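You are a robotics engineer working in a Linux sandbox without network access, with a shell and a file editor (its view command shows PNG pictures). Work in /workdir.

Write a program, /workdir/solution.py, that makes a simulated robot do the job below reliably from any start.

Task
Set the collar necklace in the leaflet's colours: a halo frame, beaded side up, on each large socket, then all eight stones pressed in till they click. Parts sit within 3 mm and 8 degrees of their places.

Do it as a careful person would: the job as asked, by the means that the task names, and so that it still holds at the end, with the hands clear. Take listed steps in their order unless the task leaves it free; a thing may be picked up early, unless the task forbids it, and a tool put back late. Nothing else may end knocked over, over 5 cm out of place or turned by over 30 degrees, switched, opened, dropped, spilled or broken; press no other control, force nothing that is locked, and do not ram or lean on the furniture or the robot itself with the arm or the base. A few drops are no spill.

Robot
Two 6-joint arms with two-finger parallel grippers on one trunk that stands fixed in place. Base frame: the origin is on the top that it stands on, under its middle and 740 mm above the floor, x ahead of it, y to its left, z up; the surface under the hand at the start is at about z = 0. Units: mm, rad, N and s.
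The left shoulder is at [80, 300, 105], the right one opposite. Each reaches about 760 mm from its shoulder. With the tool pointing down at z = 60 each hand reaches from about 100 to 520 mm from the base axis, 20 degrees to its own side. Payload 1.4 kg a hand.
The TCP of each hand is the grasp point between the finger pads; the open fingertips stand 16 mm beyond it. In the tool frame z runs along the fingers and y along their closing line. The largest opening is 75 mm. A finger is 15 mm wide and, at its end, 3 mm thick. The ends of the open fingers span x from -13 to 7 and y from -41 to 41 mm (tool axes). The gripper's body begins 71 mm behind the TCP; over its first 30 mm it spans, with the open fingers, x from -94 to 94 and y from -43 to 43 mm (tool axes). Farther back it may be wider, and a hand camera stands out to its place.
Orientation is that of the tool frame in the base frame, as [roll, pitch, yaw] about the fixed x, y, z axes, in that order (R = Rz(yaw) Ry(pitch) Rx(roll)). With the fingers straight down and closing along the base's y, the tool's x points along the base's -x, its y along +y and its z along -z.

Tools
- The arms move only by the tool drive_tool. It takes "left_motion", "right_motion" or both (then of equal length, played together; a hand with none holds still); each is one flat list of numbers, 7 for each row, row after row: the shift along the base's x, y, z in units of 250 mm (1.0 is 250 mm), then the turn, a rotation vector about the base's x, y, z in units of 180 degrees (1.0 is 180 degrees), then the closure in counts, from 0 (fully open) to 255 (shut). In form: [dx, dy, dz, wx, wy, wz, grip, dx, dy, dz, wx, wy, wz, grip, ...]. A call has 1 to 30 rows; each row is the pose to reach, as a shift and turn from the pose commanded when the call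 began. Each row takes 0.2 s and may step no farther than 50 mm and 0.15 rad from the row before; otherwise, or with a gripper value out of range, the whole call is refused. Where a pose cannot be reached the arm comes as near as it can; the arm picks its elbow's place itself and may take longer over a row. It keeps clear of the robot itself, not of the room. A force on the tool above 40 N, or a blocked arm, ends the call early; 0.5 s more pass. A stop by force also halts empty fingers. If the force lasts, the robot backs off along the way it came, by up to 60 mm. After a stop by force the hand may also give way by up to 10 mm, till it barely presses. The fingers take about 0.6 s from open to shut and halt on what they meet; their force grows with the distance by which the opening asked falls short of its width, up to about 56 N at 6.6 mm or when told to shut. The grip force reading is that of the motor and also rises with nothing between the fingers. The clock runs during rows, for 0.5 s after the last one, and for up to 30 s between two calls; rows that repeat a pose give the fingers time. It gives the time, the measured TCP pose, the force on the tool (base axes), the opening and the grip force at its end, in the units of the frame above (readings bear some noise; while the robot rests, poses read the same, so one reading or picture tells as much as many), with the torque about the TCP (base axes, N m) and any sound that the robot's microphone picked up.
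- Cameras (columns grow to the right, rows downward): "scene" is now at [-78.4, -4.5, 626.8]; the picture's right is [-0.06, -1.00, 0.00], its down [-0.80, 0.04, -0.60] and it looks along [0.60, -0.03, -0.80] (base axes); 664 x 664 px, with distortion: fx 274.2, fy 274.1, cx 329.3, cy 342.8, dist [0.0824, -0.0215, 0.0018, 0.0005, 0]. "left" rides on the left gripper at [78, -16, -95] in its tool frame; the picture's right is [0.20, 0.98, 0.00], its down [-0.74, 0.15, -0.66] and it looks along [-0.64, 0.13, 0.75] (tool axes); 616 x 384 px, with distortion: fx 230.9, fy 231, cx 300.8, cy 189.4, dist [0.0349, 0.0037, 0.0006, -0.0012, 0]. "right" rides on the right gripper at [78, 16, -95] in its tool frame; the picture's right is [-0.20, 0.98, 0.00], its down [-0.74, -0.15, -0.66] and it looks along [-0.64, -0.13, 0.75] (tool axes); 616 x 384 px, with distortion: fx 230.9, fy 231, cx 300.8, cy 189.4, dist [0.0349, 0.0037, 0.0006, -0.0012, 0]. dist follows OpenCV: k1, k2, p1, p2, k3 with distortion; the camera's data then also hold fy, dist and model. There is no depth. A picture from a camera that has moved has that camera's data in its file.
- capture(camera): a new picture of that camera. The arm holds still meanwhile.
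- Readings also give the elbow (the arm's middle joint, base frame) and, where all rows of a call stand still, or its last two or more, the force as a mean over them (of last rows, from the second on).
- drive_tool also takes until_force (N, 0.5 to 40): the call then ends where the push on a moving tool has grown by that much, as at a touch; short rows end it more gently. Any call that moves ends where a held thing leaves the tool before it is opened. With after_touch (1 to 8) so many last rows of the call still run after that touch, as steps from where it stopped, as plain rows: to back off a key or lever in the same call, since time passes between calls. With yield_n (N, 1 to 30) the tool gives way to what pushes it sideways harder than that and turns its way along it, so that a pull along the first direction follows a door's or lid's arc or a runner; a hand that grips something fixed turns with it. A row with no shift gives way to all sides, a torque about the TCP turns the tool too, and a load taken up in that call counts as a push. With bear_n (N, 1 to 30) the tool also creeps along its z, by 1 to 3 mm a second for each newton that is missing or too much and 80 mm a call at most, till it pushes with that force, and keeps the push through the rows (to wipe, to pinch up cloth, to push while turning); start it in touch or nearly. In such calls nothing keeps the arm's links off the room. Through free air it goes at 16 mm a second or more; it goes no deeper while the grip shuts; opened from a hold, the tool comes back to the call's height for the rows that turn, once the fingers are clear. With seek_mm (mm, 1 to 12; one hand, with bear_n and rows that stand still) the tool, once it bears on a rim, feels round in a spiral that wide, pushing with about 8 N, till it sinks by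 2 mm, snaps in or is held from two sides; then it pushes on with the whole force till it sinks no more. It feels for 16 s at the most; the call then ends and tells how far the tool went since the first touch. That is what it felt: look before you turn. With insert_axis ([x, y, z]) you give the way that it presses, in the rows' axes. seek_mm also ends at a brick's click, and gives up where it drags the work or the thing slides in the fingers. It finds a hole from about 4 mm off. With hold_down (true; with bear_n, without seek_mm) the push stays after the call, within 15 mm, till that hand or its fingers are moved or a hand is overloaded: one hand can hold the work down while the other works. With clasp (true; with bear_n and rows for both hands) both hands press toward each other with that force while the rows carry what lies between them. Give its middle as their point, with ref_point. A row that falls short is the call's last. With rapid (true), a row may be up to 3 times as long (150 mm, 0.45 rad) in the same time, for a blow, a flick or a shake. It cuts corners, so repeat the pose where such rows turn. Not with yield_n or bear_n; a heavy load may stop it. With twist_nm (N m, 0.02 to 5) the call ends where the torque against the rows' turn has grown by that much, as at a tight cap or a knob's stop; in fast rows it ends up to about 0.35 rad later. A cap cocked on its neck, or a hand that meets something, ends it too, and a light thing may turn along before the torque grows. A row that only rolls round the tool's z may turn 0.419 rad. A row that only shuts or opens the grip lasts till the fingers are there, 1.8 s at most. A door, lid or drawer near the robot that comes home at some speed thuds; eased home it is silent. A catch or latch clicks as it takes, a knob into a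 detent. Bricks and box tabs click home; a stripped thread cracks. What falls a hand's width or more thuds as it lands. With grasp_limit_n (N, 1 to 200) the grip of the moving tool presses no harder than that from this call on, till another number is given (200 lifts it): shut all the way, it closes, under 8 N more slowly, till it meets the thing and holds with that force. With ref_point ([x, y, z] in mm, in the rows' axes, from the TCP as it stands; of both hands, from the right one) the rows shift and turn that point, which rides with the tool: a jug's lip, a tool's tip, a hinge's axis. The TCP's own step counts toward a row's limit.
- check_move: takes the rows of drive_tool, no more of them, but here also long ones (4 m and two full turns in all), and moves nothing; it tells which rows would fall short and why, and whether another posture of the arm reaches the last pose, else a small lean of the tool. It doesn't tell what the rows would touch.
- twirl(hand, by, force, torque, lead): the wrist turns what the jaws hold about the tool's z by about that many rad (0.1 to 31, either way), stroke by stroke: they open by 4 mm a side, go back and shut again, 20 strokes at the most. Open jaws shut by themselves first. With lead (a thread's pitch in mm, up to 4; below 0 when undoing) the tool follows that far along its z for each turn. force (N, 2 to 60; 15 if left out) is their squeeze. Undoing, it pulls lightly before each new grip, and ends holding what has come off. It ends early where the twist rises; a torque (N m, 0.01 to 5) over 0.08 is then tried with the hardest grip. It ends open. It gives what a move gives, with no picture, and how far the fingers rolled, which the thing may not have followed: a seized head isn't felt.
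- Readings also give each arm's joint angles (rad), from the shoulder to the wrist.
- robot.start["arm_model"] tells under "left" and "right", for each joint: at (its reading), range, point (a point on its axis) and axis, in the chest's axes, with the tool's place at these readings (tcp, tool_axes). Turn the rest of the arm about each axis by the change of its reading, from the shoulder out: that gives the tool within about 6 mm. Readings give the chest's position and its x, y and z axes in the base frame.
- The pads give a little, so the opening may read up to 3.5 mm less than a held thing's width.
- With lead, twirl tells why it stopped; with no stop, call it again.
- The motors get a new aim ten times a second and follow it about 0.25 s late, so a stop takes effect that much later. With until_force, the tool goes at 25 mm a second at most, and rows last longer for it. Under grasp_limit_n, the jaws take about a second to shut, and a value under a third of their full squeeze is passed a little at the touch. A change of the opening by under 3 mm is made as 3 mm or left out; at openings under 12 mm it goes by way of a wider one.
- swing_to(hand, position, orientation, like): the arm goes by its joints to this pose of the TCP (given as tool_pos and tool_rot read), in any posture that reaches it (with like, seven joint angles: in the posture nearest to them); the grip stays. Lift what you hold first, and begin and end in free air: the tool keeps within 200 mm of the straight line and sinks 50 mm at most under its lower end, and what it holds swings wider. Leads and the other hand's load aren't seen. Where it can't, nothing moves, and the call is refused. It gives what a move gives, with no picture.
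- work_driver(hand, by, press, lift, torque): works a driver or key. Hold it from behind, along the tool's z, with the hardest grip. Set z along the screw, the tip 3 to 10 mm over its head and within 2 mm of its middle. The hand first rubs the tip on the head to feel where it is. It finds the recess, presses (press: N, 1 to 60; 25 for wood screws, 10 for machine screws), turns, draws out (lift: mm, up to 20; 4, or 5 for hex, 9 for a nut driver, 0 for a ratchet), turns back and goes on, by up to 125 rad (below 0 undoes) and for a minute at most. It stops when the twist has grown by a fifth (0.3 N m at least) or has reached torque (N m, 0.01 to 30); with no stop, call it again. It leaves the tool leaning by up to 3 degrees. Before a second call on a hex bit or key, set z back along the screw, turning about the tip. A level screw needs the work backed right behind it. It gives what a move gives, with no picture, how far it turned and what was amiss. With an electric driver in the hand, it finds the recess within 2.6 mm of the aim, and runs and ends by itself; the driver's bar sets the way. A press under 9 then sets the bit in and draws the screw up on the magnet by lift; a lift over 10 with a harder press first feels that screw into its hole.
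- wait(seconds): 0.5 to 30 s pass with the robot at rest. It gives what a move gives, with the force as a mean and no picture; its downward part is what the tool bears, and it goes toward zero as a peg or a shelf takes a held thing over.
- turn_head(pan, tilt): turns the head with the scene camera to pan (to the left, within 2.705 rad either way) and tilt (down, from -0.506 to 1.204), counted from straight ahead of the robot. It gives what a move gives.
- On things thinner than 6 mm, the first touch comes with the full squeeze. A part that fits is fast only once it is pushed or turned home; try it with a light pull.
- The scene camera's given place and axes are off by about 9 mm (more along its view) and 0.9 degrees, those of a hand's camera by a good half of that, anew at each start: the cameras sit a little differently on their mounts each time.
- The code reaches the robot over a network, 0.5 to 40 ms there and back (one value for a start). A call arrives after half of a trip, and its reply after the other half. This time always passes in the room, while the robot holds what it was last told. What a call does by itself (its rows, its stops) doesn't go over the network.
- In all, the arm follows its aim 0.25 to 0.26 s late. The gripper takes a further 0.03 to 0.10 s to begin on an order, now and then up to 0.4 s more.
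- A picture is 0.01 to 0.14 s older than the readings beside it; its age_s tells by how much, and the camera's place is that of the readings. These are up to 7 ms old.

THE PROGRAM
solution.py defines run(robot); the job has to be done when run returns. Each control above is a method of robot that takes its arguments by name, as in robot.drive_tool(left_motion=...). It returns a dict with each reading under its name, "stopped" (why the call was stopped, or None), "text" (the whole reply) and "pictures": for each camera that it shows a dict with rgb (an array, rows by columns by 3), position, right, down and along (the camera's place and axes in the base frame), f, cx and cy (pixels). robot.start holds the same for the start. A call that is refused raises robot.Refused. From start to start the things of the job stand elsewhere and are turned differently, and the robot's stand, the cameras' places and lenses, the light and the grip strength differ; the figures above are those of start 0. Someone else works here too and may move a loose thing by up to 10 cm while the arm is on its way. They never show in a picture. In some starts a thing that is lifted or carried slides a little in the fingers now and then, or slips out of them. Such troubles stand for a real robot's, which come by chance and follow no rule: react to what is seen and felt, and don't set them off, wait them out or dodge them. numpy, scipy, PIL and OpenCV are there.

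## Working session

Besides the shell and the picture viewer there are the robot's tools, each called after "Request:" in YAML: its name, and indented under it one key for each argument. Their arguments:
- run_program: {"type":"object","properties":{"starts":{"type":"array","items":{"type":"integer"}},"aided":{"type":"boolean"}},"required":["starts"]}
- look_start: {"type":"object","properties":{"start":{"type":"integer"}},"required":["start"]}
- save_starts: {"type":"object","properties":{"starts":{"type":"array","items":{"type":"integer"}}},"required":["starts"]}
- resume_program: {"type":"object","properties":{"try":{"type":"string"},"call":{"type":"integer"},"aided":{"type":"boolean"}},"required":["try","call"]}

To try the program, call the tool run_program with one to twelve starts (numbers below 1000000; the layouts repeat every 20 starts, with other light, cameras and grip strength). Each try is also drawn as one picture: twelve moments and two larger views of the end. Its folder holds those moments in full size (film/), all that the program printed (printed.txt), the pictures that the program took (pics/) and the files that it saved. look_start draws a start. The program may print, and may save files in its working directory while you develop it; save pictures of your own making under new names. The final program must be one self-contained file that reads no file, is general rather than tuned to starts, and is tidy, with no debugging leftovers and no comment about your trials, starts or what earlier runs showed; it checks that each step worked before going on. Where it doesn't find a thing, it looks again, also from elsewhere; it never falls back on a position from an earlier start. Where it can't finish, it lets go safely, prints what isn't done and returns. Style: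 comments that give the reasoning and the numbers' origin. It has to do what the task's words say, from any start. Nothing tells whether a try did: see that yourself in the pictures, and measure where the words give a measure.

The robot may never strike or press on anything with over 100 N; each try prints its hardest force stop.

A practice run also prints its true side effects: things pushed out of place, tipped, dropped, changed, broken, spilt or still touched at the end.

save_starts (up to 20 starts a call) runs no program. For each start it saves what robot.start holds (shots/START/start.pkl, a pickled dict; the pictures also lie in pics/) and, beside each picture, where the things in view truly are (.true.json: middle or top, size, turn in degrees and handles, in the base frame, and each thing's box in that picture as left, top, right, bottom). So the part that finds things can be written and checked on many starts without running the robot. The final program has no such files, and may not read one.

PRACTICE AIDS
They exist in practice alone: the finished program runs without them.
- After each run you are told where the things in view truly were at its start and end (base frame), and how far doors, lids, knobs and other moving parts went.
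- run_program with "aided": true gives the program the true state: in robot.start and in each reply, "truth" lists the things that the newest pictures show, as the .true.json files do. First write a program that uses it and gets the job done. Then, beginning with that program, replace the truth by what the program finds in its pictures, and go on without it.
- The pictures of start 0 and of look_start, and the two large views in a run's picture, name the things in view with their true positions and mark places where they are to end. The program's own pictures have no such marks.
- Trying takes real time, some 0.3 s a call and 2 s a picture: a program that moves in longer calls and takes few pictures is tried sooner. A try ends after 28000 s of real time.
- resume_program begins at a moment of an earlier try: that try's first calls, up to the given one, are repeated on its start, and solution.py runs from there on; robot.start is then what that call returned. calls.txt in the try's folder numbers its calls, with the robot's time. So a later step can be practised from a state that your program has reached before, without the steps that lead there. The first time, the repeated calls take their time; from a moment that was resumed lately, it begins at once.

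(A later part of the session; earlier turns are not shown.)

```bash
cd /workdir; cat src/45_parts.py
```

```text
# ------------------------------------------------------- measuring the parts

@dataclass(frozen=True)
class Shape:
    """A round part. Its origin is the middle of its rim's top face."""
    name: str
    radius: float
    rim: float            # height of the rim that the fingers take
    inner: float          # radius of a stone's dome or a frame's hole
    dome: float           # height over the origin
    foot: float           # depth under the origin: a stone's stud, a frame's underside
    stud: float           # the stud's radius

    def hull(self):
        rings = [(self.radius, 0), (self.radius, -self.rim), (0.65 * self.radius, -self.rim),
                 (self.stud, -self.foot), (0.6 * self.inner, 0.8 * self.dome), (0.2 * self.inner, self.dome)]
        return np.concatenate([r * heading(np.arange(12) * np.pi / 6) + z * UP for r, z in rings])


FRAME = Shape("frame", 15.0, 2.4, 6.3, 0.0, 2.4, 0.0)
LARGE = Shape("large stone", 10.1, 4.7, 8.8, 4.2, 8.9, 2.1)
MINI = Shape("mini stone", 6.55, 4.7, 5.7, 2.9, 8.75, 1.4)

# The kit's colours as log(R / G) and log(B / G), which shade leaves alone.
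PALETTE = {"teal": (-1.5, -0.05), "pink": (1.15, 0.7), "purple": (0.6, 1.3), "red": (1.5, 0.15),
           "white": (0.0, 0.0), "gold": (0.27, -1.0), "black": (0.0, 0.05)}
STONES = {"teal": LARGE, "pink": LARGE, "purple": LARGE, "red": MINI}


def chroma(rgb):
    level = np.log(np.maximum(rgb, 0) + 8)
    return level[..., [0, 2]] - level[..., 1:2]


def likeness(rgb, colour):
    """1 where rgb has that strong colour, falling to 0 halfway to grey or 30 degrees off its hue."""
    c, hue = chroma(rgb), np.array(PALETTE[colour])
    along, across = c @ unit(hue), np.abs(c @ unit([-hue[1], hue[0]]))
    return np.clip((along - 1.5 * across) / norm(hue) * 2.2 - 0.45, 0, 1)


@dataclass(eq=False)
class Part:
    shape: Shape
    colour: str           # None while a stone lies on its face
    centre: np.ndarray
    axis: np.ndarray
    score: float = 0.0
    views: list = field(default_factory=list)

    @property
    def top(self):
        tilt = tilt_of(self.axis)
        shape, cos, sin = self.shape, np.cos(tilt), np.sin(tilt)
        return self.centre[2] + max(shape.dome * cos, -shape.foot * cos, shape.radius * sin + max(-shape.rim * cos, 0))

    def __str__(self):
        return f"{self.colour or 'overturned'} {self.shape.name}"


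class Patch:
    """What a view shows round a point, squarely and in mm, ready to score outlines on."""
    HALF, PITCH = 24.0, 0.3

    def __init__(self, view, middle):
        self.eye, self.range = view.eye, norm(middle - view.eye)
        self.ahead = unit(middle - view.eye)
        side = unit(np.cross(self.ahead, view.T[:3, 1]))
        self.plane = np.array([side, np.cross(self.ahead, side)])
        span = np.arange(-self.HALF, self.HALF, self.PITCH)
        uv = view.project(middle + np.stack(np.meshgrid(span, span), -1) @ self.plane)
        self.rgb = np.maximum(view.sample(uv, how=cv2.INTER_CUBIC), 0)
        self.clear = view.sample(uv, view.clear, cv2.INTER_NEAREST).astype(np.float32)
        self.pixel = self.range / view.focal[0]          # mm
        self.maps = {}

    def soften(self, image, width):
        return cv2.GaussianBlur(image.astype(np.float32), (0, 0), max(width, 0.05) / self.PITCH)

    def tint(self, colour):
        """The share of that colour in each pixel. Blur mixes evenly, so its edge stays in place."""
        like = likeness(self.rgb, colour)
        own = (self.rgb * like[..., None] ** 3).sum((0, 1)) / ((like ** 3).sum() + 1e-3)
        channel = own - own.mean()
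        share = np.clip(self.rgb @ channel / (channel @ channel + 100), 0, 1.0)
        return share * self.soften(cv2.dilate(like, np.ones((9, 9))), 0.3)

    def slopes(self, colour, blur):
        """The picture's gradient tensor, the gradient of its likeness to colour, and where it is clear."""
        if (colour, blur) not in self.maps:
            gx, gy = np.gradient(self.soften(np.log(self.rgb + 12), 0.4 * self.pixel),
                                 self.PITCH / self.pixel, axis=(1, 0))
            tensor = np.stack([gx * gx, gx * gy, gy * gy], -1).mean(2)
            # Faint and glaring edges should count alike: 4 % a pixel gives half of the full score.
            peak = self.soften(cv2.dilate(tensor[..., 0] + tensor[..., 2], np.ones((7, 7))), 0.6)
            tensor = self.soften(tensor / (peak + 0.04 ** 2)[..., None], blur)
            width = np.hypot(blur, 0.6 * self.pixel)
            like = self.soften(self.tint(colour), np.hypot(blur, 0.3 * self.pixel)) if colour else 0 * self.clear
            fall = np.gradient(-2.5 * width * like, self.PITCH, axis=(1, 0))
            self.maps[colour, blur] = tensor, np.dstack([*fall, self.clear]).astype(np.float32)
        return self.maps[colour, blur]

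    def spot(self, points):
        """The patch's cells that show points."""
        sight = points - self.eye
        where = sight @ self.plane.T * self.range / (sight @ self.ahead)[..., None]
        return ((where + self.HALF) / self.PITCH).astype(np.float32).reshape(1, -1, 2)

    def colours(self, points):
        cells = self.spot(points)
        return cv2.remap(self.rgb, cells, None, cv2.INTER_LINEAR)[0][
            cv2.remap(self.clear, cells, None, cv2.INTER_NEAREST)[0] > 0]

    def blotch(self, point):
        """How much darker than its surroundings the darkest place within 2 mm of point is."""
        level = np.log(self.rgb.mean(2) + 12)
        dark = self.soften(level, 1.2) - self.soften(level, 0.35 * self.pixel)
        dark = cv2.dilate(dark * self.clear, cv2.getStructuringElement(cv2.MORPH_ELLIPSE, (13, 13)))
        return cv2.remap(dark, self.spot(point), None, cv2.INTER_LINEAR)[0, 0]

    def outline(self, shape, coloured, centres, axes, count=20):
        """For many poses at once: the part's rings as points, normals and visible lengths.

        The rings are the dome's (or hole's) edge, the rim's upper and lower edge, and the stud.
        Each shows as an ellipse, drawn with y along the part's axis.
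        """
        sight = centres - self.eye
        scale = self.range / (sight @ self.ahead)
        cos = -(axes * unit(sight)).sum(1)[:, None]
        sin, flat = np.sqrt(np.maximum(1 - cos ** 2, 0)), np.abs(cos)
        ey = unit((axes + cos * unit(sight)) @ self.plane.T + 1e-6)
        ex = ey[:, ::-1] * [1, -1]
        angle = (np.arange(count) + 0.5) * 2 * np.pi / count
        c, s = np.cos(angle), np.sin(angle)
        above, upper = cos > 0, s > 0
        bulge = np.hypot(shape.inner * cos, shape.dome * sin)
        rings = [(shape.inner, np.where(upper, bulge, shape.inner * flat), 0),
                 (shape.radius, shape.radius * flat, 0),
                 (shape.radius, shape.radius * flat, -shape.rim * sin),
                 (shape.stud, shape.stud, (1.5 - shape.foot) * sin)]
        x, y, nx, ny = (np.stack(np.broadcast_arrays(*column, cos), 1)[:, :-1] for column in
                        zip(*[(a * c, b * s + shift, b * c, a * s + 1e-6) for a, b, shift in rings]))
        length = np.hypot(nx, ny)

        def within(k, a, b, shift):
            return (x[:, k] / a) ** 2 + ((y[:, k] - shift) / np.maximum(b, 1e-3)) ** 2 < 1

        # A white dome's edge runs into its bezel's, so it counts only where it stands out.
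        # The rim mirrors the ground, so its far edge is faint, and it counts only clear of the near one.
        far = 0.7 * np.minimum(np.abs(ny[:, 1]) / length[:, 1] * shape.rim * sin / (2.5 * self.pixel), 1)
        seen = [above & (coloured or shape is FRAME) | upper & ~within(0, *rings[1]),
                np.where(above, ~(upper & within(1, shape.inner, bulge, 0)), upper * far),
                np.where(above, ~upper * far, 1),
                ~above | ~upper & ~within(3, *rings[2])]
        ex, ey = ex[:, None, None], ey[:, None, None]
        points = (sight @ self.plane.T)[:, None, None] + x[..., None] * ex + y[..., None] * ey
        normals = (nx[..., None] * ex + ny[..., None] * ey) / length[..., None]
        weights = length * np.stack(np.broadcast_arrays(*seen), 1) / (count * shape.radius)
        return points * scale[:, None, None, None], normals, weights

    def score(self, shape, colour, centres, axes, blur=0.0):
        """How well the edges bear out each pose: about 0.7 for each clear ring, under 0 for none."""
        points, normals, weights = self.outline(shape, bool(colour), centres, axes)
        grid = ((points + self.HALF) / self.PITCH).astype(np.float32).reshape(len(centres), -1, 2)
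        (xx, xy, yy), (gx, gy, clear) = (
            np.moveaxis(cv2.remap(image, grid, None, cv2.INTER_LINEAR).reshape(*weights.shape, 3), -1, 0)
            for image in self.slopes(colour, blur))
        nx, ny = np.moveaxis(normals, -1, 0)
        edge = xx * nx * nx + 2 * xy * nx * ny + yy * ny * ny - 0.15
        edge[:, 3] = 2 * ((xx + yy)[:, 3] - 0.2)      # a stud glints in all directions
        if colour:
            edge[:, 0] = 2 * ((gx * nx + gy * ny)[:, 0] - 0.25)
        return (edge * weights * clear).sum((1, 2))


def fit_part(part, patches, shift, turn, ground=None, rounds=12):
    """Refine a part's pose on the patches by drawing ever closer samples round the best ones.

    shift (mm, by axis) and turn (rad) say how far off the pose may be. Given the ground, the part
    has to rest on it.
    """
    rng = np.random.default_rng(0)
    colour = part.colour if part.colour != "white" and part.shape is not FRAME else None
    weights = np.array([patch.pixel for patch in patches]) ** -1.0
    weights /= weights.sum()
    across = np.linalg.svd(part.axis[None])[2][1:]
    doubt = np.r_[np.broadcast_to(shift, 3), turn, turn] + 1e-6
    mean, root = np.zeros(5), np.diag(doubt)
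    hull = part.shape.hull() @ np.r_[across, [part.axis]]

    def judge(samples, blur):
        turns = Rotation.from_rotvec(samples[:, 3:] @ across).as_matrix()
        axes = turns @ part.axis
        # Turn about the part's middle, whose place the pictures tell best.
        centres = part.centre + samples[:, :3] + (axes - part.axis) * part.shape.rim / 3
        score = sum(w * patch.score(part.shape, colour, centres, axes, blur) for w, patch in zip(weights, patches))
        if ground:
            points = centres[:, None] + hull @ turns.transpose(0, 2, 1)
            sunk = (ground.support(points) - points[..., 2]).max(1)
            afloat = (points[..., 2] - ground.height(points, 1)).min(1)
            score -= 0.06 * np.clip(np.maximum(sunk, afloat) - 0.5, 0, 3)
        return score, centres, axes

    for _ in range(rounds):
        draws = rng.normal(size=(60, 5)) @ root.T
        samples = mean + np.r_[draws, -draws]
        blur = 0.9 if norm(root[:3].ravel()) > 2.2 else 0.0
        score = judge(samples, blur)[0] - 0.003 * ((samples / doubt) ** 2).sum(1)
        best = samples[np.argsort(-score)[:16]]
        # The spread is taken about the old mean, so that it stays wide while the mean still moves.
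        root = np.linalg.cholesky(0.7 * (best - mean).T @ (best - mean) / 16 + 0.1 * root @ root.T)
        mean = best[:10].mean(0)
    score, centres, axes = judge(mean[None], 0.0)
    return Part(part.shape, part.colour, centres[0], axes[0], score[0], part.views)


def ring_points(part, radii, z=0.0):
    across = np.linalg.svd(part.axis[None])[2][1:]
    circle = heading(np.arange(24) * np.pi / 12)[:, :2] @ across
    return np.concatenate([part.centre + z * part.axis + r * circle for r in radii])


def best_views(views, point, count=4):
    """The nearest views that show point and a good part of its surroundings."""
    around = point + np.r_[[np.zeros(3)], 7 * heading(np.arange(6.0))]
    shown = [v for v in views if v.placed and v.sees(around).sum() >= 6]
    shown.sort(key=lambda v: norm(v.eye - point))
    return [v for v in shown[:count] if norm(v.eye - point) < 1.8 * norm(shown[0].eye - point)]


def recognise_frame(views, point, ground):
    """The frame near point, if there is one. Gold and black both lack the blue of all that they lie on."""
    views = best_views(views, point)
    if not views:
        return None
    patches = [Patch(v, point) for v in views]
    frame = fit_part(Part(FRAME, "black", point, UP, views=views), patches, (2, 2, 1.5), 0.15, ground)
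    ring, outside = ([p.colours(ring_points(frame, radii)) for p in patches] for radii in ((9, 11, 13), (18, 19)))
    pairs = [(a, b) for a, b in zip(ring, outside) if min(len(a), len(b)) > 20]
    if not pairs:
        return None
    lack = np.median([np.log((np.median(b[:, 2]) + 8) / (np.median(a[:, 2]) + 8)) for a, b in pairs])
    hue = np.median([np.median(chroma(a), 0) for a, _ in pairs], 0)
    frame.colour = min(("gold", "black"), key=lambda name: norm(hue - PALETTE[name]))
    note('frame?',frame.centre,frame.score,lack,hue)  #dbg
    return frame if frame.score > 0.12 and lack > 0.15 and norm(hue - PALETTE[frame.colour]) < 0.6 else None


def recognise_stone(views, point, ground):
    """The stone that explains the pictures near point best, in any attitude; its score tells how well."""
    views = best_views(views, point)
    if not views:
        return None
    patches = [Patch(v, point) for v in views]
    disc = point + np.concatenate([r * heading(np.arange(12) * np.pi / 6) for r in (1.5, 3, 4.5, 6)])
    pixels = np.concatenate([p.colours(disc) for p in patches])
    shares = {name: likeness(pixels, name).mean() for name in STONES}
    colour = max(shares, key=shares.get)
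    kinds = [(STONES[colour], colour)] if shares[colour] > 0.12 else [(MINI, "white"), (LARGE, None)]
    axes = [UP, -UP] + [rot(heading(a) * tilt * DEG) @ UP for tilt in (45, 95) for a in np.arange(6) * np.pi / 3]

    def fit(stone, *doubt, rounds):
        stone = fit_part(stone, patches, *doubt, ground, rounds)
        facing = [p for p in patches if p.ahead @ stone.axis < -0.5]
        if stone.colour == "white" and facing:
            # A dome is smooth (under 5 %); the stud of a stone on its face makes a blotch (10 % and more).
            stone.score -= 3 * max(np.mean([p.blotch(stone.centre + 1.5 * stone.axis) for p in facing]) - 0.05, 0)
        if stone.colour is None and stone.axis[2] > 0:
            stone.score -= 0.3
        return stone

    guesses = [fit(Part(shape, name, point + 2 * axis, axis, views=views), 2.2, 0.3, rounds=4)
               for shape, name in kinds for axis in axes if name or axis[2] < 0]
    guesses.sort(key=lambda stone: -stone.score)
    stone = max((fit(guess, 1.0, 0.2, rounds=9) for guess in guesses[:4]), key=lambda stone: stone.score)
    if stone.colour == "white" and stone.axis[2] < -0.3:
        stone.colour = None
    if tilt_of(stone.axis) < 20 * DEG:
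        # Most stones stand on their studs, which tells their height and axis better than the pictures.
        for z in set(ground.support(stone.centre + 1.5 * heading(np.arange(6.0)))):
            upright = Part(stone.shape, stone.colour, np.r_[stone.centre[:2], z + stone.shape.foot], UP, views=views)
            upright = fit(upright, (1, 1, 0), 0, rounds=7)
            if upright.score > 0.8 * stone.score:
                stone = upright
    return stone


def hints(views, ground, low, high):
    """Places between the corners low and high that may hold a frame or a stone, likeliest first.

    The views are laid over each other at the parts' heights. A frame shows as a ring without blue,
    a stone by its colour or by edges where the board and the collar have none.
    """
    xs, ys = (np.arange(a - 20, b + 20, 1.5) for a, b in zip(low, high))
    grid = np.stack(np.broadcast_arrays(xs[:, None], ys[None], 0.0), -1)
    layers = np.array([3.0, 8.0, 12.0, 16.5, 20.5])
    total, weights = np.zeros((len(layers), *grid.shape[:2], 2)), np.zeros((len(layers), *grid.shape[:2], 1))
    known = ground.edges()
    for view in views:
        if not view.placed:
            continue
        level = np.log(view.rgb + 12)
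        slope = np.array(np.gradient(cv2.GaussianBlur(level, (0, 0), 0.7), axis=(0, 1)))
        energy = (slope ** 2).sum(0).mean(2)
        energy /= energy + 0.05 ** 2
        plain = view.clear.copy()
        uv = np.round(view.project(known)).astype(int)
        uv = uv[((uv >= 0) & (uv < plain.shape[::-1])).all(1)]
        plain[uv[:, 1], uv[:, 0]] = 0
        colour = np.max([likeness(view.rgb, name) for name in STONES], 0)
        marks = np.dstack([energy * cv2.erode(plain, np.ones((5, 5), np.uint8)) + colour,
                           level[..., 2], view.clear]).astype(np.float32)
        for k, z in enumerate(layers):
            seen = view.sample(view.project(grid + z * UP), marks)
            weight = (seen[..., 2:] > 0.99) * (150 / norm(grid + z * UP - view.eye))[..., None] ** 4
            total[k] += weight * seen[..., :2]
            weights[k] += weight
    fused, floor = total / (weights + 1e-9), ground.support(grid)
    radius = norm(np.mgrid[-14:15, -14:15].T) * 1.5

    def mean(image, inner, outer):
        kernel = (radius >= inner) & (radius < outer)
        return cv2.filter2D(image, -1, kernel / kernel.sum())

    def peaks(responses, height, least):
        layer = np.abs(layers[:, None, None] - floor - height).argmin(0)
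        response = np.take_along_axis(np.array(responses), layer[None], 0)[0] * ground.open(grid)
        cells = np.argwhere((response == cv2.dilate(response, np.ones((9, 9)))) & (response > least))
        found = [(response[i, j], np.array([xs[i], ys[j], floor[i, j] + height])) for i, j in cells]
        return sorted((pair for pair in found if (pair[1][:2] >= low).all() and (pair[1][:2] <= high).all()),
                      key=lambda pair: -pair[0])

    return (peaks([(mean(f[..., 1], 17, 21) - mean(f[..., 1], 8, 14)) * (cv2.erode(w[..., 0], np.ones((29, 29))) > 0)
                   for f, w in zip(fused, weights)], 2.5, 0.15),
            peaks([mean(f[..., 0], 0, 7.5) - 0.5 * mean(f[..., 0], 13, 18) for f in fused], 7.0, 0.06))
```

```bash
cd /workdir; cat src/50_ground.py src/60_bench.py; cat dev/exp4.py dev/tail.py dev/build.py
```

```text
# ------------------------------------------------------- room for the hands

class Ground:
    """A height map of everything that a hand could touch, in cells of 1 mm."""
    LOW, CELLS = np.array([-480.0, -640.0]), (860, 1280)

    def __init__(self, collar, robot_parts, parts=()):
        xs, ys = (low + np.arange(count) for low, count in zip(self.LOW, self.CELLS))
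        beyond = np.maximum(np.abs(xs)[:, None] - BOARD_HALF[0], np.abs(ys) - BOARD_HALF[1])
        self.z = np.where(beyond > 0, 0, np.where(beyond > -RIM_WIDTH, RIM_Z, BOARD_Z)).astype(np.float32)
        self.z += np.maximum(xs - LEAFLET_X + 4, 0)[:, None] / np.tan(LEAFLET_LEAN)
        lying = flat_pose(*collar)
        cells = np.round(collar[:2] - self.LOW).astype(int) + np.mgrid[-135:136, -135:136].reshape(2, -1).T
        cells = cells[on_collar((cells + self.LOW - collar[:2]) @ lying[:2, :2])]
        self.z[tuple(cells.T)] = np.maximum(self.z[tuple(cells.T)], PLATE_Z)
        self.flat = self.z.copy()
        discs = [(*p[:2], 4.5, SOCKET_Z) for p in apply(lying, SOCKETS)]
        discs += [(*p, POST_R, POST_Z) for p in POSTS] + [(x, y, r, HOLDER_Z) for x, y, r, _ in HOLDERS]
        discs += [(*p.centre[:2], p.shape.radius, p.top) for p in parts] + list(robot_parts)
        for x, y, radius, z in discs:
            rows, columns = (np.flatnonzero(np.abs(d) <= radius) for d in (xs - x, ys - y))
            inside = np.hypot(xs[rows, None] - x, ys[columns] - y) <= radius
            self.z[np.ix_(rows, columns)] = np.maximum(self.z[np.ix_(rows, columns)], z * inside)
        self.wide = {0: self.z}

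    def height(self, points, margin=0, layer=None):
        """The highest thing within margin of each point."""
        if margin not in self.wide:
            disc = cv2.getStructuringElement(cv2.MORPH_ELLIPSE, (2 * margin + 1,) * 2)
            self.wide[margin] = cv2.dilate(self.z, disc)
        cell = np.clip(np.round(np.asarray(points)[..., :2] - self.LOW), 0, np.array(self.CELLS) - 1).astype(int)
        return (self.wide[margin] if layer is None else layer)[cell[..., 0], cell[..., 1]]

    def support(self, points):
        """The height of the table, the board or the collar's plate."""
        return self.height(points, layer=self.flat)

    def open(self, points):
        """Whether a part could lie there: not within the leaflet or the robot."""
        return (self.height(points, 4) < 40) & (points[..., 0] < LEAFLET_X - 6)

    def edges(self):
        """Points on all that the map knows to show an edge, and on the ruler along the near rim."""
        marked = (cv2.morphologyEx(self.z, cv2.MORPH_GRADIENT, np.ones((2, 2))) > 1.9) | (self.z > self.flat)
        marked &= self.z < 40
        marked[int(-137 - self.LOW[0]):int(-131 - self.LOW[0]), int(-240 - self.LOW[1]):int(240 - self.LOW[1])] = True
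        return np.c_[np.argwhere(marked) + self.LOW, self.z[marked]]

    def depth(self, points, margin=0):
        return (self.height(points, margin) - points[..., 2]).max()

    def crowding(self, T, shut, opening):
        """The cost of a pose for a hand that opens between two widths; infinite where it would hit."""
        if self.depth(apply(T, BODY), 8) > -3:
            return np.inf
        fingers = apply(T, finger_cloud(shut, opening))
        depths = np.array([self.depth(fingers, margin) for margin in (0, 1, 2, 4)])
        return np.inf if depths[0] > 1.2 else np.clip(depths - 0.3, 0, 1.5) @ [3.0, 2.0, 1.0, 0.3]


def finger_cloud(shut, opening):
    """Points on both fingers as they move between two widths."""
    points = []
    for z, far, thick in ((16.5, -5.5, 3.0), (12, -9, 3.7), (6, -14, 4.7), (-11, -30, 7.6), (-35, -51, 17.5)):
        xs, ys = np.linspace(far, 6.2, 7), np.linspace(shut / 2, opening / 2 + thick, 4)
        points.append(np.stack(np.broadcast_arrays(xs[:, None], np.r_[ys, -ys], z), -1).reshape(-1, 3))
    return np.concatenate(points)


# The gripper's body as the robot's data give it, and the wrist behind it.
BODY = np.array([(x, y, z) for x in np.linspace(-94, 94, 9) for y in np.linspace(-43, 43, 5) for z in (-71, -101)]
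                + [(x, y, -170) for x in (-50, 50) for y in (-45, 45)])

# ----------------------------------------------------- looking and travelling

CARRY_Z = 38.0            # fingertips in transit: a held stone clears one on the rim by 7 mm and can't fall far
YAWS = np.arange(-180, 180, 15) * DEG


def raised(T, z):
    """T lifted till its fingertips are at least at z."""
    return pose(T[:3, :3], T[:3, 3] + max(z - apply(T, TIP)[2], 0) * UP)


class Bench:
    """Both arms and what is known of the things before them."""

    def __init__(self, robot):
        self.robot = robot
        self.board, self.scene, self.collar = find_board(robot.start["pictures"]["scene"])
        self.arms = [Arm(robot, side, self.board) for side in ("left", "right")]
        self.working = None       # the arm that is out over the board
        self.parts = []

    def socket(self, k):
        return apply(flat_pose(*self.collar), SOCKETS[k])

    def ground(self, without=None):
        mast = np.linalg.inv(self.board)[:2, 3]
        robot_parts = [(*mast, 58, 700)] + [(*arm.foot[:2], 52, 150) for arm in self.arms]
        return Ground(self.collar, robot_parts, [p for p in self.parts if p is not without])

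    def look(self, arm, held=None):
        """Take a picture with a hand's camera, and place it, the arm and the collar by it."""
        view = arm.capture()
        view.hidden = [(p.centre, p.shape.radius + 1.5) for p in self.parts + [held] * bool(held)
                       if p.shape is not FRAME or norm(POSTS - p.centre[:2]).min() > 3]
        collar = locate(arm, view, self.collar, (1, 1, DEG))
        if collar is not None:
            self.collar = collar
        event('view',T=view.T,side=arm.side,mount=arm.mount,opening=arm.opening,collar=self.collar,placed=view.placed,tag=getattr(self,'tag',''))  #dbg
        return view

    def strain(self, arm, T):
        """The cost of a pose for an arm: near its limits, stretched out or across the other's side."""
        x, y, _ = apply(self.board, T[:3, 3])
        side = y if arm.side == "left" else -y
        # Close to the robot the mast is in the way of an arm that reaches across.
        within = side > max(-170, 80 - x) and norm(T[:2, 3] - arm.foot[:2]) < 620
        q = arm.solve(T) if within else None
        if q is None or arm.room(q) < 2 * DEG or q[2] > 2.6:
            return np.inf
        return (max(1 - arm.room(q) / (12 * DEG), 0) + 2 * max(q[2] - 2.0, 0) + max(-side, 0) / 150
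                + 0.25 * abs(q[5]))

    @staticmethod
    def cheapest(options, extra):
        """Of (cost, option) pairs, the cheapest once extra(option), which is slow, is added."""
        best = np.inf, None
        for cost, option in sorted(options, key=lambda pair: pair[0]):
            if cost >= best[0]:
                break
            cost += extra(option)
            if cost < best[0]:
                best = cost, option
        return best

    def park(self, arm):
        """Draw an arm back beside its own foot, out of the other's way and the head camera's."""
        out = 1 if arm.side == "left" else -1
        goal = np.linalg.inv(self.board) @ placed(down(0.2 * out, -25 * DEG), arm.pivots[0] * [1, 1, 0]
                                                  + [185, 35 * out, 125])
        self.working = arm
        self.travel(arm, goal)
        self.working = None

    def travel(self, arm, goal, opening=None, pace=30.0):
        """Lift the hand, take it round whatever is in the way, and let it down to goal."""
        if self.working not in (None, arm):
            self.park(self.working)
        self.working = arm
        ground, here = self.ground(), arm.tool
        if apply(here, TIP)[2] < CARRY_Z - 6:
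            arm.move(raised(here, CARRY_Z), pace=9)
            here = arm.tool
        over = raised(goal, CARRY_Z)
        hub = arm.foot + 290 * unit([1, -0.5 * np.sign(arm.foot[1] - self.arms[arm is self.arms[0]].foot[1]), 0])
        hub[2] = max(55, min(apply(here, TIP)[2], apply(over, TIP)[2]))
        halfway = placed(here[:3, :3], apply(over, TIP)), placed(over[:3, :3], apply(here, TIP))
        best = np.inf, None
        for via in ([], halfway[:1], halfway[1:], [placed(down(0), hub)],
                    [placed(here[:3, :3], hub), placed(over[:3, :3], hub)], [raised(here, 100), raised(over, 100)]):
            path = arm.route(list(via) + [over], pace)
            if path:
                depth = max(ground.depth(apply(arm.true(q)[0], np.r_[BODY, [TIP]]), 8) for q in path)
                best = min(best, (depth, path), key=lambda pair: pair[0])
                if depth < 0:
                    break
        note('travel',arm.side,apply(goal,TIP),'depth',best[0],len(via))  #dbg
        arm.play(best[1] if best[0] < 6 else None, opening)
        if over[2, 3] > goal[2, 3] + 0.5:
            arm.move(goal)

    def viewpoint(self, point, arms, height, earlier=()):
        """An arm and a pose from which its camera sees point well, and from a new side."""
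        ground, options = self.ground(), []
        for arm in arms:
            for yaw in YAWS:
                for lean in np.array([0, -15, -30]) * DEG:
                    # The camera sees best a little behind the fingertips; if need be it looks past them.
                    for ahead, cost in ((0.45 * height - 5, 0), (-30, 1.0), (-110, 2.5)):
                        T = placed(down(yaw, lean), np.r_[point[:2], height] + ahead * heading(yaw))
                        sight = unit(apply(T, arm.mount[:3, 3]) - point)
                        cost += sum(2.5 * max(1 - norm(sight - unit(v.eye - point)) / 0.65, 0) for v in earlier)
                        # The board's middle in view places the picture best.
                        cost += 0.4 * (1 + heading(yaw)[:2] @ unit(point[:2] - self.collar[:2])) * min(
                            norm(point[:2] - self.collar[:2]) / 150, 1)
                        options.append((cost + abs(lean) / (50 * DEG) + 0.6 * (arm is not self.working), (arm, T)))
        return self.cheapest(options, lambda o: ground.crowding(o[1], 0, 0) + self.strain(*o))[1]

def run(robot):
    b=Bench(robot);T={}
    def grab():
        for t in robot.truth or []: T[(t['name'],tuple(np.round(t['centre'])))]=t
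    grab()
    for a in b.arms: a.send([a.order],0);b.park(a)
    robot.capture(camera='scene');grab()
    b.tag='survey';V=[]
    for a in b.arms:
        W=[]
        for i in range(2):
            _,P=b.viewpoint(b.socket(2),[a],65,W);b.travel(a,P,0);W.append(b.look(a));grab()
        V+=W
        for y in (240,120,0,-120,-240):
            for x in (-190,-80,30,130):
                p=np.array([x,y*(1 if a.side=='left' else -1),10.])
                if min(b.arms,key=lambda c:norm(c.foot-p)) is not a: continue
                W=[v for v in V if v.placed and norm(v.eye-p)<235 and v.sees(p+np.array([[25,0,0],[-25,0,0],[0,25,0],[0,-25,0]])).all()]
                if len(W)<2:
                    o=b.viewpoint(p,[a],55,W)
                    if o: b.travel(*o,0);V.append(b.look(a));grab()
                    else: note('no view',p)
    print('survey',len(V))
    B=np.r_[[t for t in T.values() if 'board' in t['name']][0]['centre'][:2],0]
    S=[(t['name'],np.array(t['centre'])-B,t['tilt']) for t in T.values() if 'snap' in t['name']];event('truth',S=S)
    for n,c,t in sorted(S,key=lambda s:s[1][1]):
        W=[];b.tag='close'
        for i in range(3):
            o=b.viewpoint(c,b.arms,38,W)
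            if o: b.travel(*o,30);W.append(b.look(o[0]))

import pickle as _pk, time as _tm, traceback as _tb
np.set_printoptions(precision=2,suppress=True,linewidth=200)
_NOTES=[];_LOG=[];_EV=[]
def note(*a):
    s=' '.join(f'{x:.2f}' if isinstance(x,(float,np.floating)) else str(x) for x in a);_NOTES.append(f'[{len(_LOG)}] '+s)
    if globals().get('_ECHO'): print(_NOTES[-1])
def event(kind,**k):
    import copy
    _EV.append((len(_LOG),kind,copy.deepcopy(k)))
class _Spy:
    def __init__(s,r): s._r=r;s.start=r.start;s.Refused=r.Refused;s.truth=r.start.get('truth')
    def __getattr__(s,n):
        def f(**k):
            r=getattr(s._r,n)(**k);c=dict(r)
            if r.get('pictures'): c['pictures']={h:{**P,'rgb':cv2.imencode('.png',np.asarray(P['rgb']))[1]} for h,P in r['pictures'].items()}
            if r.get('truth'): s.truth=r['truth']
            _LOG.append((n,k,c));return r
        return f
_run=globals().get('run')
def run(robot):
    t=_tm.time()
    try: _run(_Spy(robot))
    except Exception: note(_tb.format_exc());print(_tb.format_exc()[-900:])
    finally:
        _pk.dump((robot.start,_LOG),open('log.pkl','wb'));open('notes.txt','w').write('\n'.join(_NOTES)+'\n');_pk.dump(_EV,open('ev.pkl','wb'))
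        print('calls',len(_LOG),'real s',round(_tm.time()-t),'cpu',round(_tm.process_time()))
import sys,glob,re
src=''.join(open(f).read() for f in sorted(glob.glob('/workdir/src/*.py')))
mode=sys.argv[1] if len(sys.argv)>1 else 'dev'
if mode=='final':
    src=''.join(l for l in src.splitlines(True) if not l.rstrip().endswith('#dbg'))
    open('/workdir/solution.py','w').write(src.rstrip()+'\n')
else:
    tail=open('/workdir/dev/tail.py').read()
    open('/workdir/dev/sol.py','w').write(src+tail)
    if mode!='lib': open('/workdir/solution.py','w').write(src+(open(mode).read() if mode!='dev' else '')+tail)
```

```bash
cd /workdir; cat dev/sv.py dev/mock.py dev/pic.py dev/moved.py; cat /tmp/g.py /tmp/t.py /tmp/lay.py; ls runs runs/011_start130; cat dev/exp2.py dev/exp_head.py
```

```text
# survey data loader
import sys;sys.path.insert(0,'/workdir/dev')
import sol,pickle,json,glob
from sol import *
from old import truth
def load(run,tags=None):
    run=glob.glob(f'/workdir/runs/{run}*')[0]
    st,L=pickle.load(open(run+'/log.pkl','rb'));ev=pickle.load(open(run+'/ev.pkl','rb'));V=[]
    for n,k,d in ev:
        if k!='view' or (tags and d.get('tag') not in tags): continue
        P=dict(list(L[n-1][2]['pictures'].values())[0]);P['rgb']=cv2.imdecode(P['rgb'],1);v=View(P)
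        v.T=d['mount'];v.clear=hand_mask(v,d['opening']);v.T=d['T'];v.__dict__.update({k:x for k,x in d.items() if k!='T'});v.n=n;V.append(v)
    return V
def crop(v,c,half=16,size=150,draw=None):
    # virtual pinhole view centred on c, upright
    z=unit(c-v.eye);x=unit(np.cross(z,UP));y=np.cross(z,x);g=np.linspace(-half,half,size)
    P=c+g[None,:,None]*x+g[:,None,None]*y
    im=np.clip(v.sample(v.project(P),how=cv2.INTER_CUBIC),0,255).astype(np.uint8)[...,::-1].copy()
    for pts,col in draw or []:
        d=pts-v.eye;q=v.eye+d*(norm(c-v.eye)/(d@z))[:,None]-c
        for a,b in zip(q@x,q@y): cv2.circle(im,(int(round((a+half)/2/half*(size-1)*8)),int(round((b+half)/2/half*(size-1)*8))),4,col,-1,cv2.LINE_AA,3)
    return im
def sheet(ims,n,out='/tmp/a.png'):
    ims=list(ims)
    while len(ims)%n: ims.append(ims[0]*0)
    cv2.imwrite(out,np.vstack([np.hstack(ims[i:i+n]) for i in range(0,len(ims),n)]))
def text(im,s,y=11): cv2.putText(im,s,(2,y),0,.4,(0,255,255),1);return im
def show(patch,part,size=200,half=17):
    k=size/2/half;g=((np.arange(size)/k-half+patch.HALF)/patch.PITCH).astype(np.float32);X,Y=np.meshgrid(g,g)
    im=np.clip(cv2.remap(patch.rgb,X,Y,cv2.INTER_LINEAR),0,255).astype(np.uint8)[...,::-1].copy()
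    if part is not None:
        p,n,w=patch.outline(part.shape,part.colour not in(None,'white','black','gold'),part.centre[None],part.axis[None],28)
        for r,col in enumerate([(0,255,255),(0,0,255),(0,255,0),(255,255,0)]):
            for q in p[0,r][w[0,r]>1e-4]: cv2.circle(im,tuple(np.round((q+half)*k*8).astype(int).tolist()),5,col,-1,cv2.LINE_AA,3)
    return im
def shape_of(n): return FRAME if 'frame' in n else MINI if 'mini' in n else LARGE
def near(V,c,n=4,lim=200): return sorted([v for v in V if v.placed and norm(v.eye-c)<lim and v.sees(c+np.array([[0,0,0],[8,0,0],[-8,0,0],[0,8,0],[0,-8,0]])).all()],key=lambda v:norm(v.eye-c))[:n]
def scene(run):
    run=glob.glob(f'/workdir/runs/{run}*')[0];st,L=pickle.load(open(run+'/log.pkl','rb'))
    P=dict([r['pictures']['scene'] for n,k,r in L if n=='capture' and k['camera']=='scene'][0]);P['rgb']=cv2.imdecode(P['rgb'],1)
    b,v,c=find_board(P);v.placed=True
    class R: start=st
    B=Bench(R);return B,v
# kinematics-only stand-in for the robot: blank pictures, exact joints
import sys;sys.path.insert(0,'/workdir/dev')
import sol,pickle,json,glob,copy,time
from sol import *
from old import truth as true_parts
class Mock:
    class Refused(Exception): pass
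    def __init__(s,layout):
        s.start=pickle.load(open(f'/workdir/shots/{layout}/start.pkl','rb'));s.layout=layout
        T={}
        for f in glob.glob(f'/workdir/shots/{layout}/pics/*.true.json'):
            for t in json.load(open(f))['things']: T[(t['name'],tuple(t['centre']))]=t
        s.start['truth']=list(T.values());s.calls=0;s.arms={};s.t=0;s.heard=None
        s.state={k:v for k,v in s.start.items() if k not in('pictures','truth','arm_model')}
    def bind(s,arm): s.arms[arm.side]=arm;arm.mock_order=arm.order.copy();arm.mock_q=arm.q.copy()
    def contact(s,a,q): return q
    def grip(s,a,w): return w
    def drive_tool(s,**k):
        s.calls+=1;s.heard=None
        for h,a in s.arms.items():
            rows=k.get(h+'_motion')
            if rows is None: continue
            rows=np.reshape(rows,(-1,7));assert 1<=len(rows)<=30,len(rows);s.t+=.2*len(rows)+.5
            T0=a.chain(a.mock_order)[0];q=a.mock_order.copy();last=T0
            for r in rows:
                G=nudge(T0,np.r_[r[:3]*250,r[3:6]*np.pi]);d=gap(G,last);assert norm(d[:3])<=50 and norm(d[3:])<=.15,d;last=G
                for _ in range(6):
                    T,J,_=a.chain(q);q=q+np.linalg.lstsq(J,gap(G,T),rcond=None)[0]
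                if (q<a.limits[:,0]).any() or (q>a.limits[:,1]).any(): print('LIMIT',h,q/DEG)
                a.mock_q=s.contact(a,np.clip(a.mock_q,q-FRICTION,q+FRICTION))
            a.mock_order=q;T=a.chain(a.mock_q)[0]
            s.state[h+'_tool_pos']=T[:3,3];s.state[h+'_tool_rot']=Rotation.from_matrix(T[:3,:3]).as_euler('xyz');s.state[h+'_joint angles']=np.insert(a.mock_q,2,0)
            s.state[h+'_grip_width']=s.grip(a,75*(1-rows[-1,6]/255))
        return {**s.state,'stopped':None,**({'heard':s.heard} if s.heard else {})}
    def capture(s,camera):
        s.calls+=1;return {'pictures':{camera:s.start['pictures'][camera]}}
def install(m):
    init=sol.Arm.__dict__.get('_init') or sol.Arm.__init__;sol.Arm._init=init
    def f(self,*a): init(self,*a);m.bind(self)
    sol.Arm.__init__=f
    def loc(arm,view,collar,doubt): view.placed=True;return collar
    sol.locate=loc
# pic.py run mode idx...   mode: full | tip ; index = number of calls done (nearest capture at or before)
import sys,pickle,cv2,numpy as np,glob
run=glob.glob(f'/workdir/runs/{sys.argv[1]}*')[0];st,L=pickle.load(open(run+'/log.pkl','rb'));mode=sys.argv[2];o=[]
for a in sys.argv[3:]:
    i=int(a)
    while i>0 and L[i-1][0]!='capture': i-=1
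    h,P=list(L[i-1][2]['pictures'].items())[0];im=cv2.imdecode(P['rgb'],1)[...,::-1]
    if h!='scene': im=im[::-1,::-1]
    else: im=cv2.resize(im[200:584,24:640],(616,384))
    if mode=='tip': im=cv2.resize(im[140:290,240:390],(300,300),interpolation=cv2.INTER_CUBIC)
    im=np.ascontiguousarray(im);cv2.putText(im,f'{i} {h}',(3,14),0,.5,(0,255,255),1);o.append(im)
n=min(len(o),5 if mode=='tip' else 3 if len(o)>4 else 2)
while len(o)%n: o.append(o[0]*0)
cv2.imwrite('/tmp/a.png',np.vstack([np.hstack(o[i:i+n]) for i in range(0,len(o),n)]))
import sys,pickle,glob,numpy as np
np.set_printoptions(precision=0,suppress=True)
run=glob.glob(f'/workdir/runs/{sys.argv[1]}*')[0];st,L=pickle.load(open(run+'/log.pkl','rb'));last=None;pos={}
for i,(n,k,r) in enumerate(L):
    for h in('left','right'):
        if h+'_motion' in k: pos=(h,np.array(r[h+'_tool_pos']),np.array(r[h+'_tool_rot'])*57.3,np.array(r[h+'_contact_force']))
    for t in r.get('truth') or []:
        if sys.argv[2] in t['name']:
            c=(t['centre'],t['tilt'])
            if last is None or c!=last[0]: print(last and last[1:],'\n ->',i+1,c,pos)
            last=c,i+1,pos
import sys,time;sys.path.insert(0,'/workdir/dev')
from sv import *
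for r,S in (('011',(130,135,136,137,139)),('009',(110,115,116,117,118,119))):
  for s in S:
    V=load(f'{r}_start{s}',['survey']);B,sv=scene(f'{r}_start{s}');B.collar=V[-1].collar;G=B.ground();t0=time.time()
    if s==135: V=[v for v in V if v.n<49]
    F,H=hints(V+[sv],G,(-330,-340),(165,340));T=truth(s)+[('white mini',np.array(p),0) for k,p in ((17,(24,-47,14)),(18,(84,48,14))) if k==s%20]
    tag=lambda p:min([(norm(c[:2]-p[:2]),n[:2]+n[-1]) for n,c,t in T if 'board' not in n and 'coll' not in n]+[(9,'--')])[1]
    H=[(v,p) for v,p in H if min(norm(POSTS-p[:2]))>19]
    print(s,'%.1f'%(time.time()-t0),len(F),len(H),' '.join(f'{tag(p)}{v:.2f}'+(str(p[:2].astype(int)) if tag(p)=='--' and i<10 else '') for i,(v,p) in enumerate(H[:16])))
import sys;sys.path.insert(0,'/workdir/dev')
from sv import *
for s in (130,136):
    ev=pickle.load(open(f'/workdir/runs/011_start{s}/ev.pkl','rb'))
    for n,k,d in ev:
        if k=='locate' and (norm(d['gap'][:3])>1.2 or sum(c[0] for c in d['counts'])<130): print(s,n,d['side'],apply(d['T'],TIP).round(),'yaw %.0f'%(np.arctan2(-d['T'][1,0],-d['T'][0,0])/DEG),d['gap'][:3],d['gap'][3:]/DEG,np.array(d['counts']).ravel(),d['placed'])
import json,glob,numpy as np
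for s in range(20):
    T={}
    for f in glob.glob(f'/workdir/shots/{s}/pics/*.true.json'):
        for t in json.load(open(f))['things']: T[(t['name'],tuple(t['centre']))]=t
    B=[t for t in T.values() if 'board' in t['name']][0]['centre']
    o=[]
    for t in T.values():
        if 'snap' in t['name']:
            c=t['centre'];n=t['name'].split()[0][:2]
            o.append(f"{n}({c[0]-B[0]:.0f},{c[1]-B[1]:.0f},{c[2]:.0f})"+(f"/{t['tilt']}" if t['tilt']>2 else ''))
    print(s,B[:2],len(o),' '.join(sorted(o)))
runs:
002_start1
003_start0
004_start13
004_start5
004_start8
005_start27
005_start47
005_start7
006_start7
007_start7
008_start7
009_start110
009_start115
009_start116
009_start117
009_start118
009_start119
010_start124
010_start130
010_start135
010_start136
010_start137
010_start139
011_start130
011_start135
011_start136
011_start137
011_start139

runs/011_start130:
calls.txt
ev.pkl
film
film.png
log.pkl
notes.txt
pics
printed.txt
solution.py

TIP=np.array([-0.5,0,16.9])
def tool_at(p,R,point=TIP): return pose(R,np.array(p,float)-R@point)
class X:
    def __init__(s,robot):
        s.r=robot;s.board,s.scene,s.collar=find_board(robot.start['pictures']['scene']);s.arms={h:Arm(robot,h,s.board) for h in('left','right')}
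    def look(s,a):
        v=a.capture();c=locate(a,v,s.collar,(1,1,DEG))
        if c is not None: s.collar=c
        return v
    def socket(s,k): return apply(flat_pose(*s.collar),SOCKETS[k])
    def calibrate(s,a):
        sg=np.sign(a.foot[1])
        for p,yaw in (((-20,60*sg,55),-.3*sg),((-60,0,45),-.9*sg),((0,100*sg,40),.2*sg)):
            a.move(tool_at(p,down(yaw)),opening=45);s.look(a)
    def reach(s,a,p,R,point=TIP,tol=.5,n=4,opening=None,look=True):
        for i in range(n):
            a.move(tool_at(p,R,point),opening=opening,pace=25)
            if look: s.look(a)
            e=apply(a.tool,point)-p
            if np.abs(e).max()<tol: break
        note('reach',i+1,e)
    def fine(s,a,point,target,tol=.25,n=8):
        for i in range(n):
            v=s.look(a);T,_,J=a.true(a.q);P=apply(T,point);Jp=J[:3]+np.cross(J[3:].T,P-T[:3,3]).T
            e=target()-P;dq=np.zeros(6);dq[[1,3,4]]=np.linalg.solve(Jp[:,[1,3,4]],e);miss=Jp[:2,[3,4]]@dq[[3,4]]
            note('fine',i,miss,e[2])
            if norm(miss)<tol: break
            dq[1]=0;dq[[3,4]]*=.8*(np.abs(dq[[3,4]])*norm(Jp[:2,[3,4]].T)>.15)
            a.follow([a.q+dq])
        return v
    def lower(s,a,point,dz,rows=3):
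        T,_,J=a.true(a.q);P=apply(T,point);Jp=J[:3]+np.cross(J[3:].T,P-T[:3,3]).T;dq=np.zeros(6);dq[1]=-dz/Jp[2,1]
        r=a.follow([a.q+dq*(i+1)/rows for i in range(rows)],free=False);return r
def tell(tag,a,r,point):
    extra={k:v for k,v in r.items() if not any(w in k for w in('text','pictures','truth','chest','head','elbow','allow','joint','left_','right_','time'))}
    note(tag,apply(a.tool,point),'F',np.array(r[a.side+'_contact_force']),'w',a.opening,r[a.side+'_gripper_force'],extra)

def outline(c,a,eye,R,h,n=24):
    v=unit(c-eye);u1=unit(np.cross(v,a));u2=np.cross(u1,v);t=np.arange(n)*2*np.pi/n
    d=np.outer(np.cos(t),u1)+np.outer(np.sin(t),u2);ax=d@a;r=d-np.outer(ax,a)
    p=(R*R*r+h*h*np.outer(ax,a))/np.sqrt(R*R*norm(r)**2+h*h*ax**2)[:,None]
    p=np.where((ax>0)[:,None],p,R*unit(r))
    return c+p,np.cross(d,v)
def fit(v,c,big,sz=.05,st=.002):
    col=np.median(v.sample(v.project(c+np.array([[0,0,2],[2,0,1],[-2,0,1],[0,2,1],[0,-2,1]]))),0);ch=unit(col-col.mean());T0=pose(np.eye(3),c);T=T0
    for reach in (5,3,2):
        P,tt=outline(T[:3,3],T[:3,2],v.eye,*((8.8,4) if big else (5.6,3.3)));o,sl,s=v.edges(P,tt,ch,reach)
        d,_,rest=robust_step(twist_rows(P,sl,T[:3,3]),o,np.diag(np.array([3,3,sz,st,st,.01])**-2.),gap(T0,T),reach);T=nudge(T,d)
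    return T[:3,3],T[:3,2],((s>0)&(np.abs(rest)<.6)).sum()
def run(robot):
    x=X(robot);a=x.arms['right'];x.calibrate(a)
    for p,big,k,offs in (((-68,-66),1,3,((2,0),(0,2),(-1.3,0),(0,-1.3),(0,0))),((-142,-66),0,6,((2,0),(0,1.3),(-1.3,0),(0,0)))):
        R=down(.3);z0=8 if big else 12;c=np.r_[p,z0+9.]
        a.move(tool_at(np.r_[apply(a.tool,TIP)[:2],42],a.tool[:3,:3]))
        x.reach(a,np.r_[p,40],R,tol=2,opening=30 if big else 24)
        c,ax,n=fit(x.look(a),c,big);note('stone',c,n)
        x.reach(a,c+[0,0,6],R,tol=1);c,ax,n=fit(x.look(a),c,big);note('stone',c,n);x.reach(a,c-[0,0,3.5],R,tol=.7)
        r=a.send([a.order]*4,opening=0);tell('closed',a,r,TIP);v=x.look(a);c,ax,n=fit(v,c,big);note('stone',c,n,fit(v,c,big,3,.2))
        held=apply(np.linalg.inv(a.tool),c-[0,0,9]);note('held',held);axis=a.tool[2,:3].copy()
        a.move(tool_at(np.r_[p,30],R,held),pace=8);v=x.look(a);tell('lifted',a,a.reply,held);c=apply(a.tool,held+9*axis);note(c,fit(v,c,big),fit(v,c,big,3,.2))
        x.reach(a,x.socket(k)+[0,0,16],R,held,tol=3)
        for off in offs:
            note('== off',off);x.reach(a,x.socket(k)+np.r_[off,2.5],R,held,tol=1)
            v=x.fine(a,held,lambda:x.socket(k)+np.r_[off,0],tol=.35);c=apply(a.tool,held+9*axis);note(c,fit(v,c,big))
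            for i in range(4):
                r=x.lower(a,held,3);x.look(a);tell('low',a,r,held);note('   rel',apply(a.tool,held)-x.socket(k))
        q0=a.q.copy();Jm=a.true(q0)[2]
        for f in (6,10,14,18,22,26,30):
            r=a.send([q0-Jm[2]*f/STIFFNESS+[0,FRICTION[1],0,0,0,0]]*3);v=x.look(a);tell(f'press{f}',a,r,held);c=apply(a.tool,held+9*axis);note('   rel',apply(a.tool,held)-x.socket(k),fit(v,c,big,1)[0]-x.socket(k))
        a.send([a.q]*2);r=a.send([a.order]*3,opening=28 if big else 21);x.look(a);tell('open',a,r,held)
        a.move(tool_at(apply(a.tool,TIP)+[0,0,25],R),pace=8);x.look(a)
import numpy as np, pickle, time, os
from scipy.spatial.transform import Rotation as Ro
np.set_printoptions(precision=2,suppress=True,linewidth=170)
LOG=[];J=[0,1,3,4,5,6]
def rot(w): return Ro.from_rotvec(w).as_matrix()
def vec(R): return Ro.from_matrix(R).as_rotvec()
def Rdown(yaw=0,pitch=0,roll=0):
    return rot([0,0,yaw])@rot([0,pitch,0])@rot([roll,0,0])@np.diag([-1.,1,-1])
class Arm:
    def __init__(s,robot,h):
        s.r=robot;s.h=h;s.m=robot.start['arm_model'][h];s.g=0
        s.q=np.array(s.m['at'])[J];s.read(robot.start);s.qc=s.q.copy();s.lim=np.array(s.m['range'])[J]
    def fk(s,q):
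        m=s.m;R=np.eye(3);t=np.zeros(3);A=[];Q=[]
        for j,qq in zip(J,q):
            a=np.array(m['axis'][j]);a=a/np.linalg.norm(a);p=np.array(m['point'][j])+[0,0,105]
            A.append(R@a);Q.append(R@p+t);Rj=rot(a*(qq-m['at'][j]));t=t+R@(p-Rj@p);R=R@Rj
        p=R@(np.array(m['tcp'])+[0,0,105])+t;A=np.array(A)
        return p,Ro.from_matrix(R@np.array(m['tool_axes']).T).as_matrix(),np.r_[np.cross(A,p-np.array(Q)).T,A.T]
    def ik(s,p,R,q):
        q=q.copy()
        for _ in range(40):
            p0,R0,Jm=s.fk(q);d=np.linalg.solve(Jm,np.r_[p-p0,vec(R@R0.T)]);q+=d*min(1,.3/np.abs(d).max())
            if np.abs(d).max()<1e-7: break
        return q
    def read(s,r):
        s.last=r;s.p=np.array(r[s.h+'_tool_pos']);s.R=Ro.from_euler('xyz',r[s.h+'_tool_rot']).as_matrix();s.q=s.ik(s.p,s.R,np.array(r[s.h+'_joint angles'])[J])
    def rows(s,Q,g=None,tag='go',**kw):
        s.g=s.g if g is None else g;p0,R0,_=s.fk(s.qc);rows=[]
        for q in Q:
            assert (q>s.lim[:,0]+.02).all() and (q<s.lim[:,1]-.02).all(),q
            p,R,_=s.fk(q);rows+=list((p-p0)/250)+list(vec(R@R0.T)/np.pi)+[s.g]
        r=s.r.drive_tool(**{s.h+'_motion':[float(x) for x in rows]},**kw);s.qc=np.array(Q[-1]);s.read(r)
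        r['cmd']=(s.h,s.qc.copy(),s.q.copy(),tag);LOG.append(('go',r));return r
    def go(s,p,R,g=None,step=30,hold=1,**kw):
        p0,R0,_=s.fk(s.qc);d=np.array(p)-p0;w=vec(R@R0.T)
        n=int(max(1,np.ceil(np.linalg.norm(d)/step),np.ceil(np.linalg.norm(w)/.13)));Q=[];q=s.qc
        for i in list(range(1,n+1))+[n]*hold:
            q=s.ik(p0+d*i/n,rot(w*i/n)@R0,q);Q.append(q)
        return s.rows(Q,g,**kw)
    def cap(s):
        r=s.r.capture(camera=s.h);LOG.append(('cap',r));return r
def show(r): print({k:v for k,v in r.items() if not any(w in k for w in('text','pictures','truth','chest','head','elbow','cmd','allow','joint','left_')) })
```

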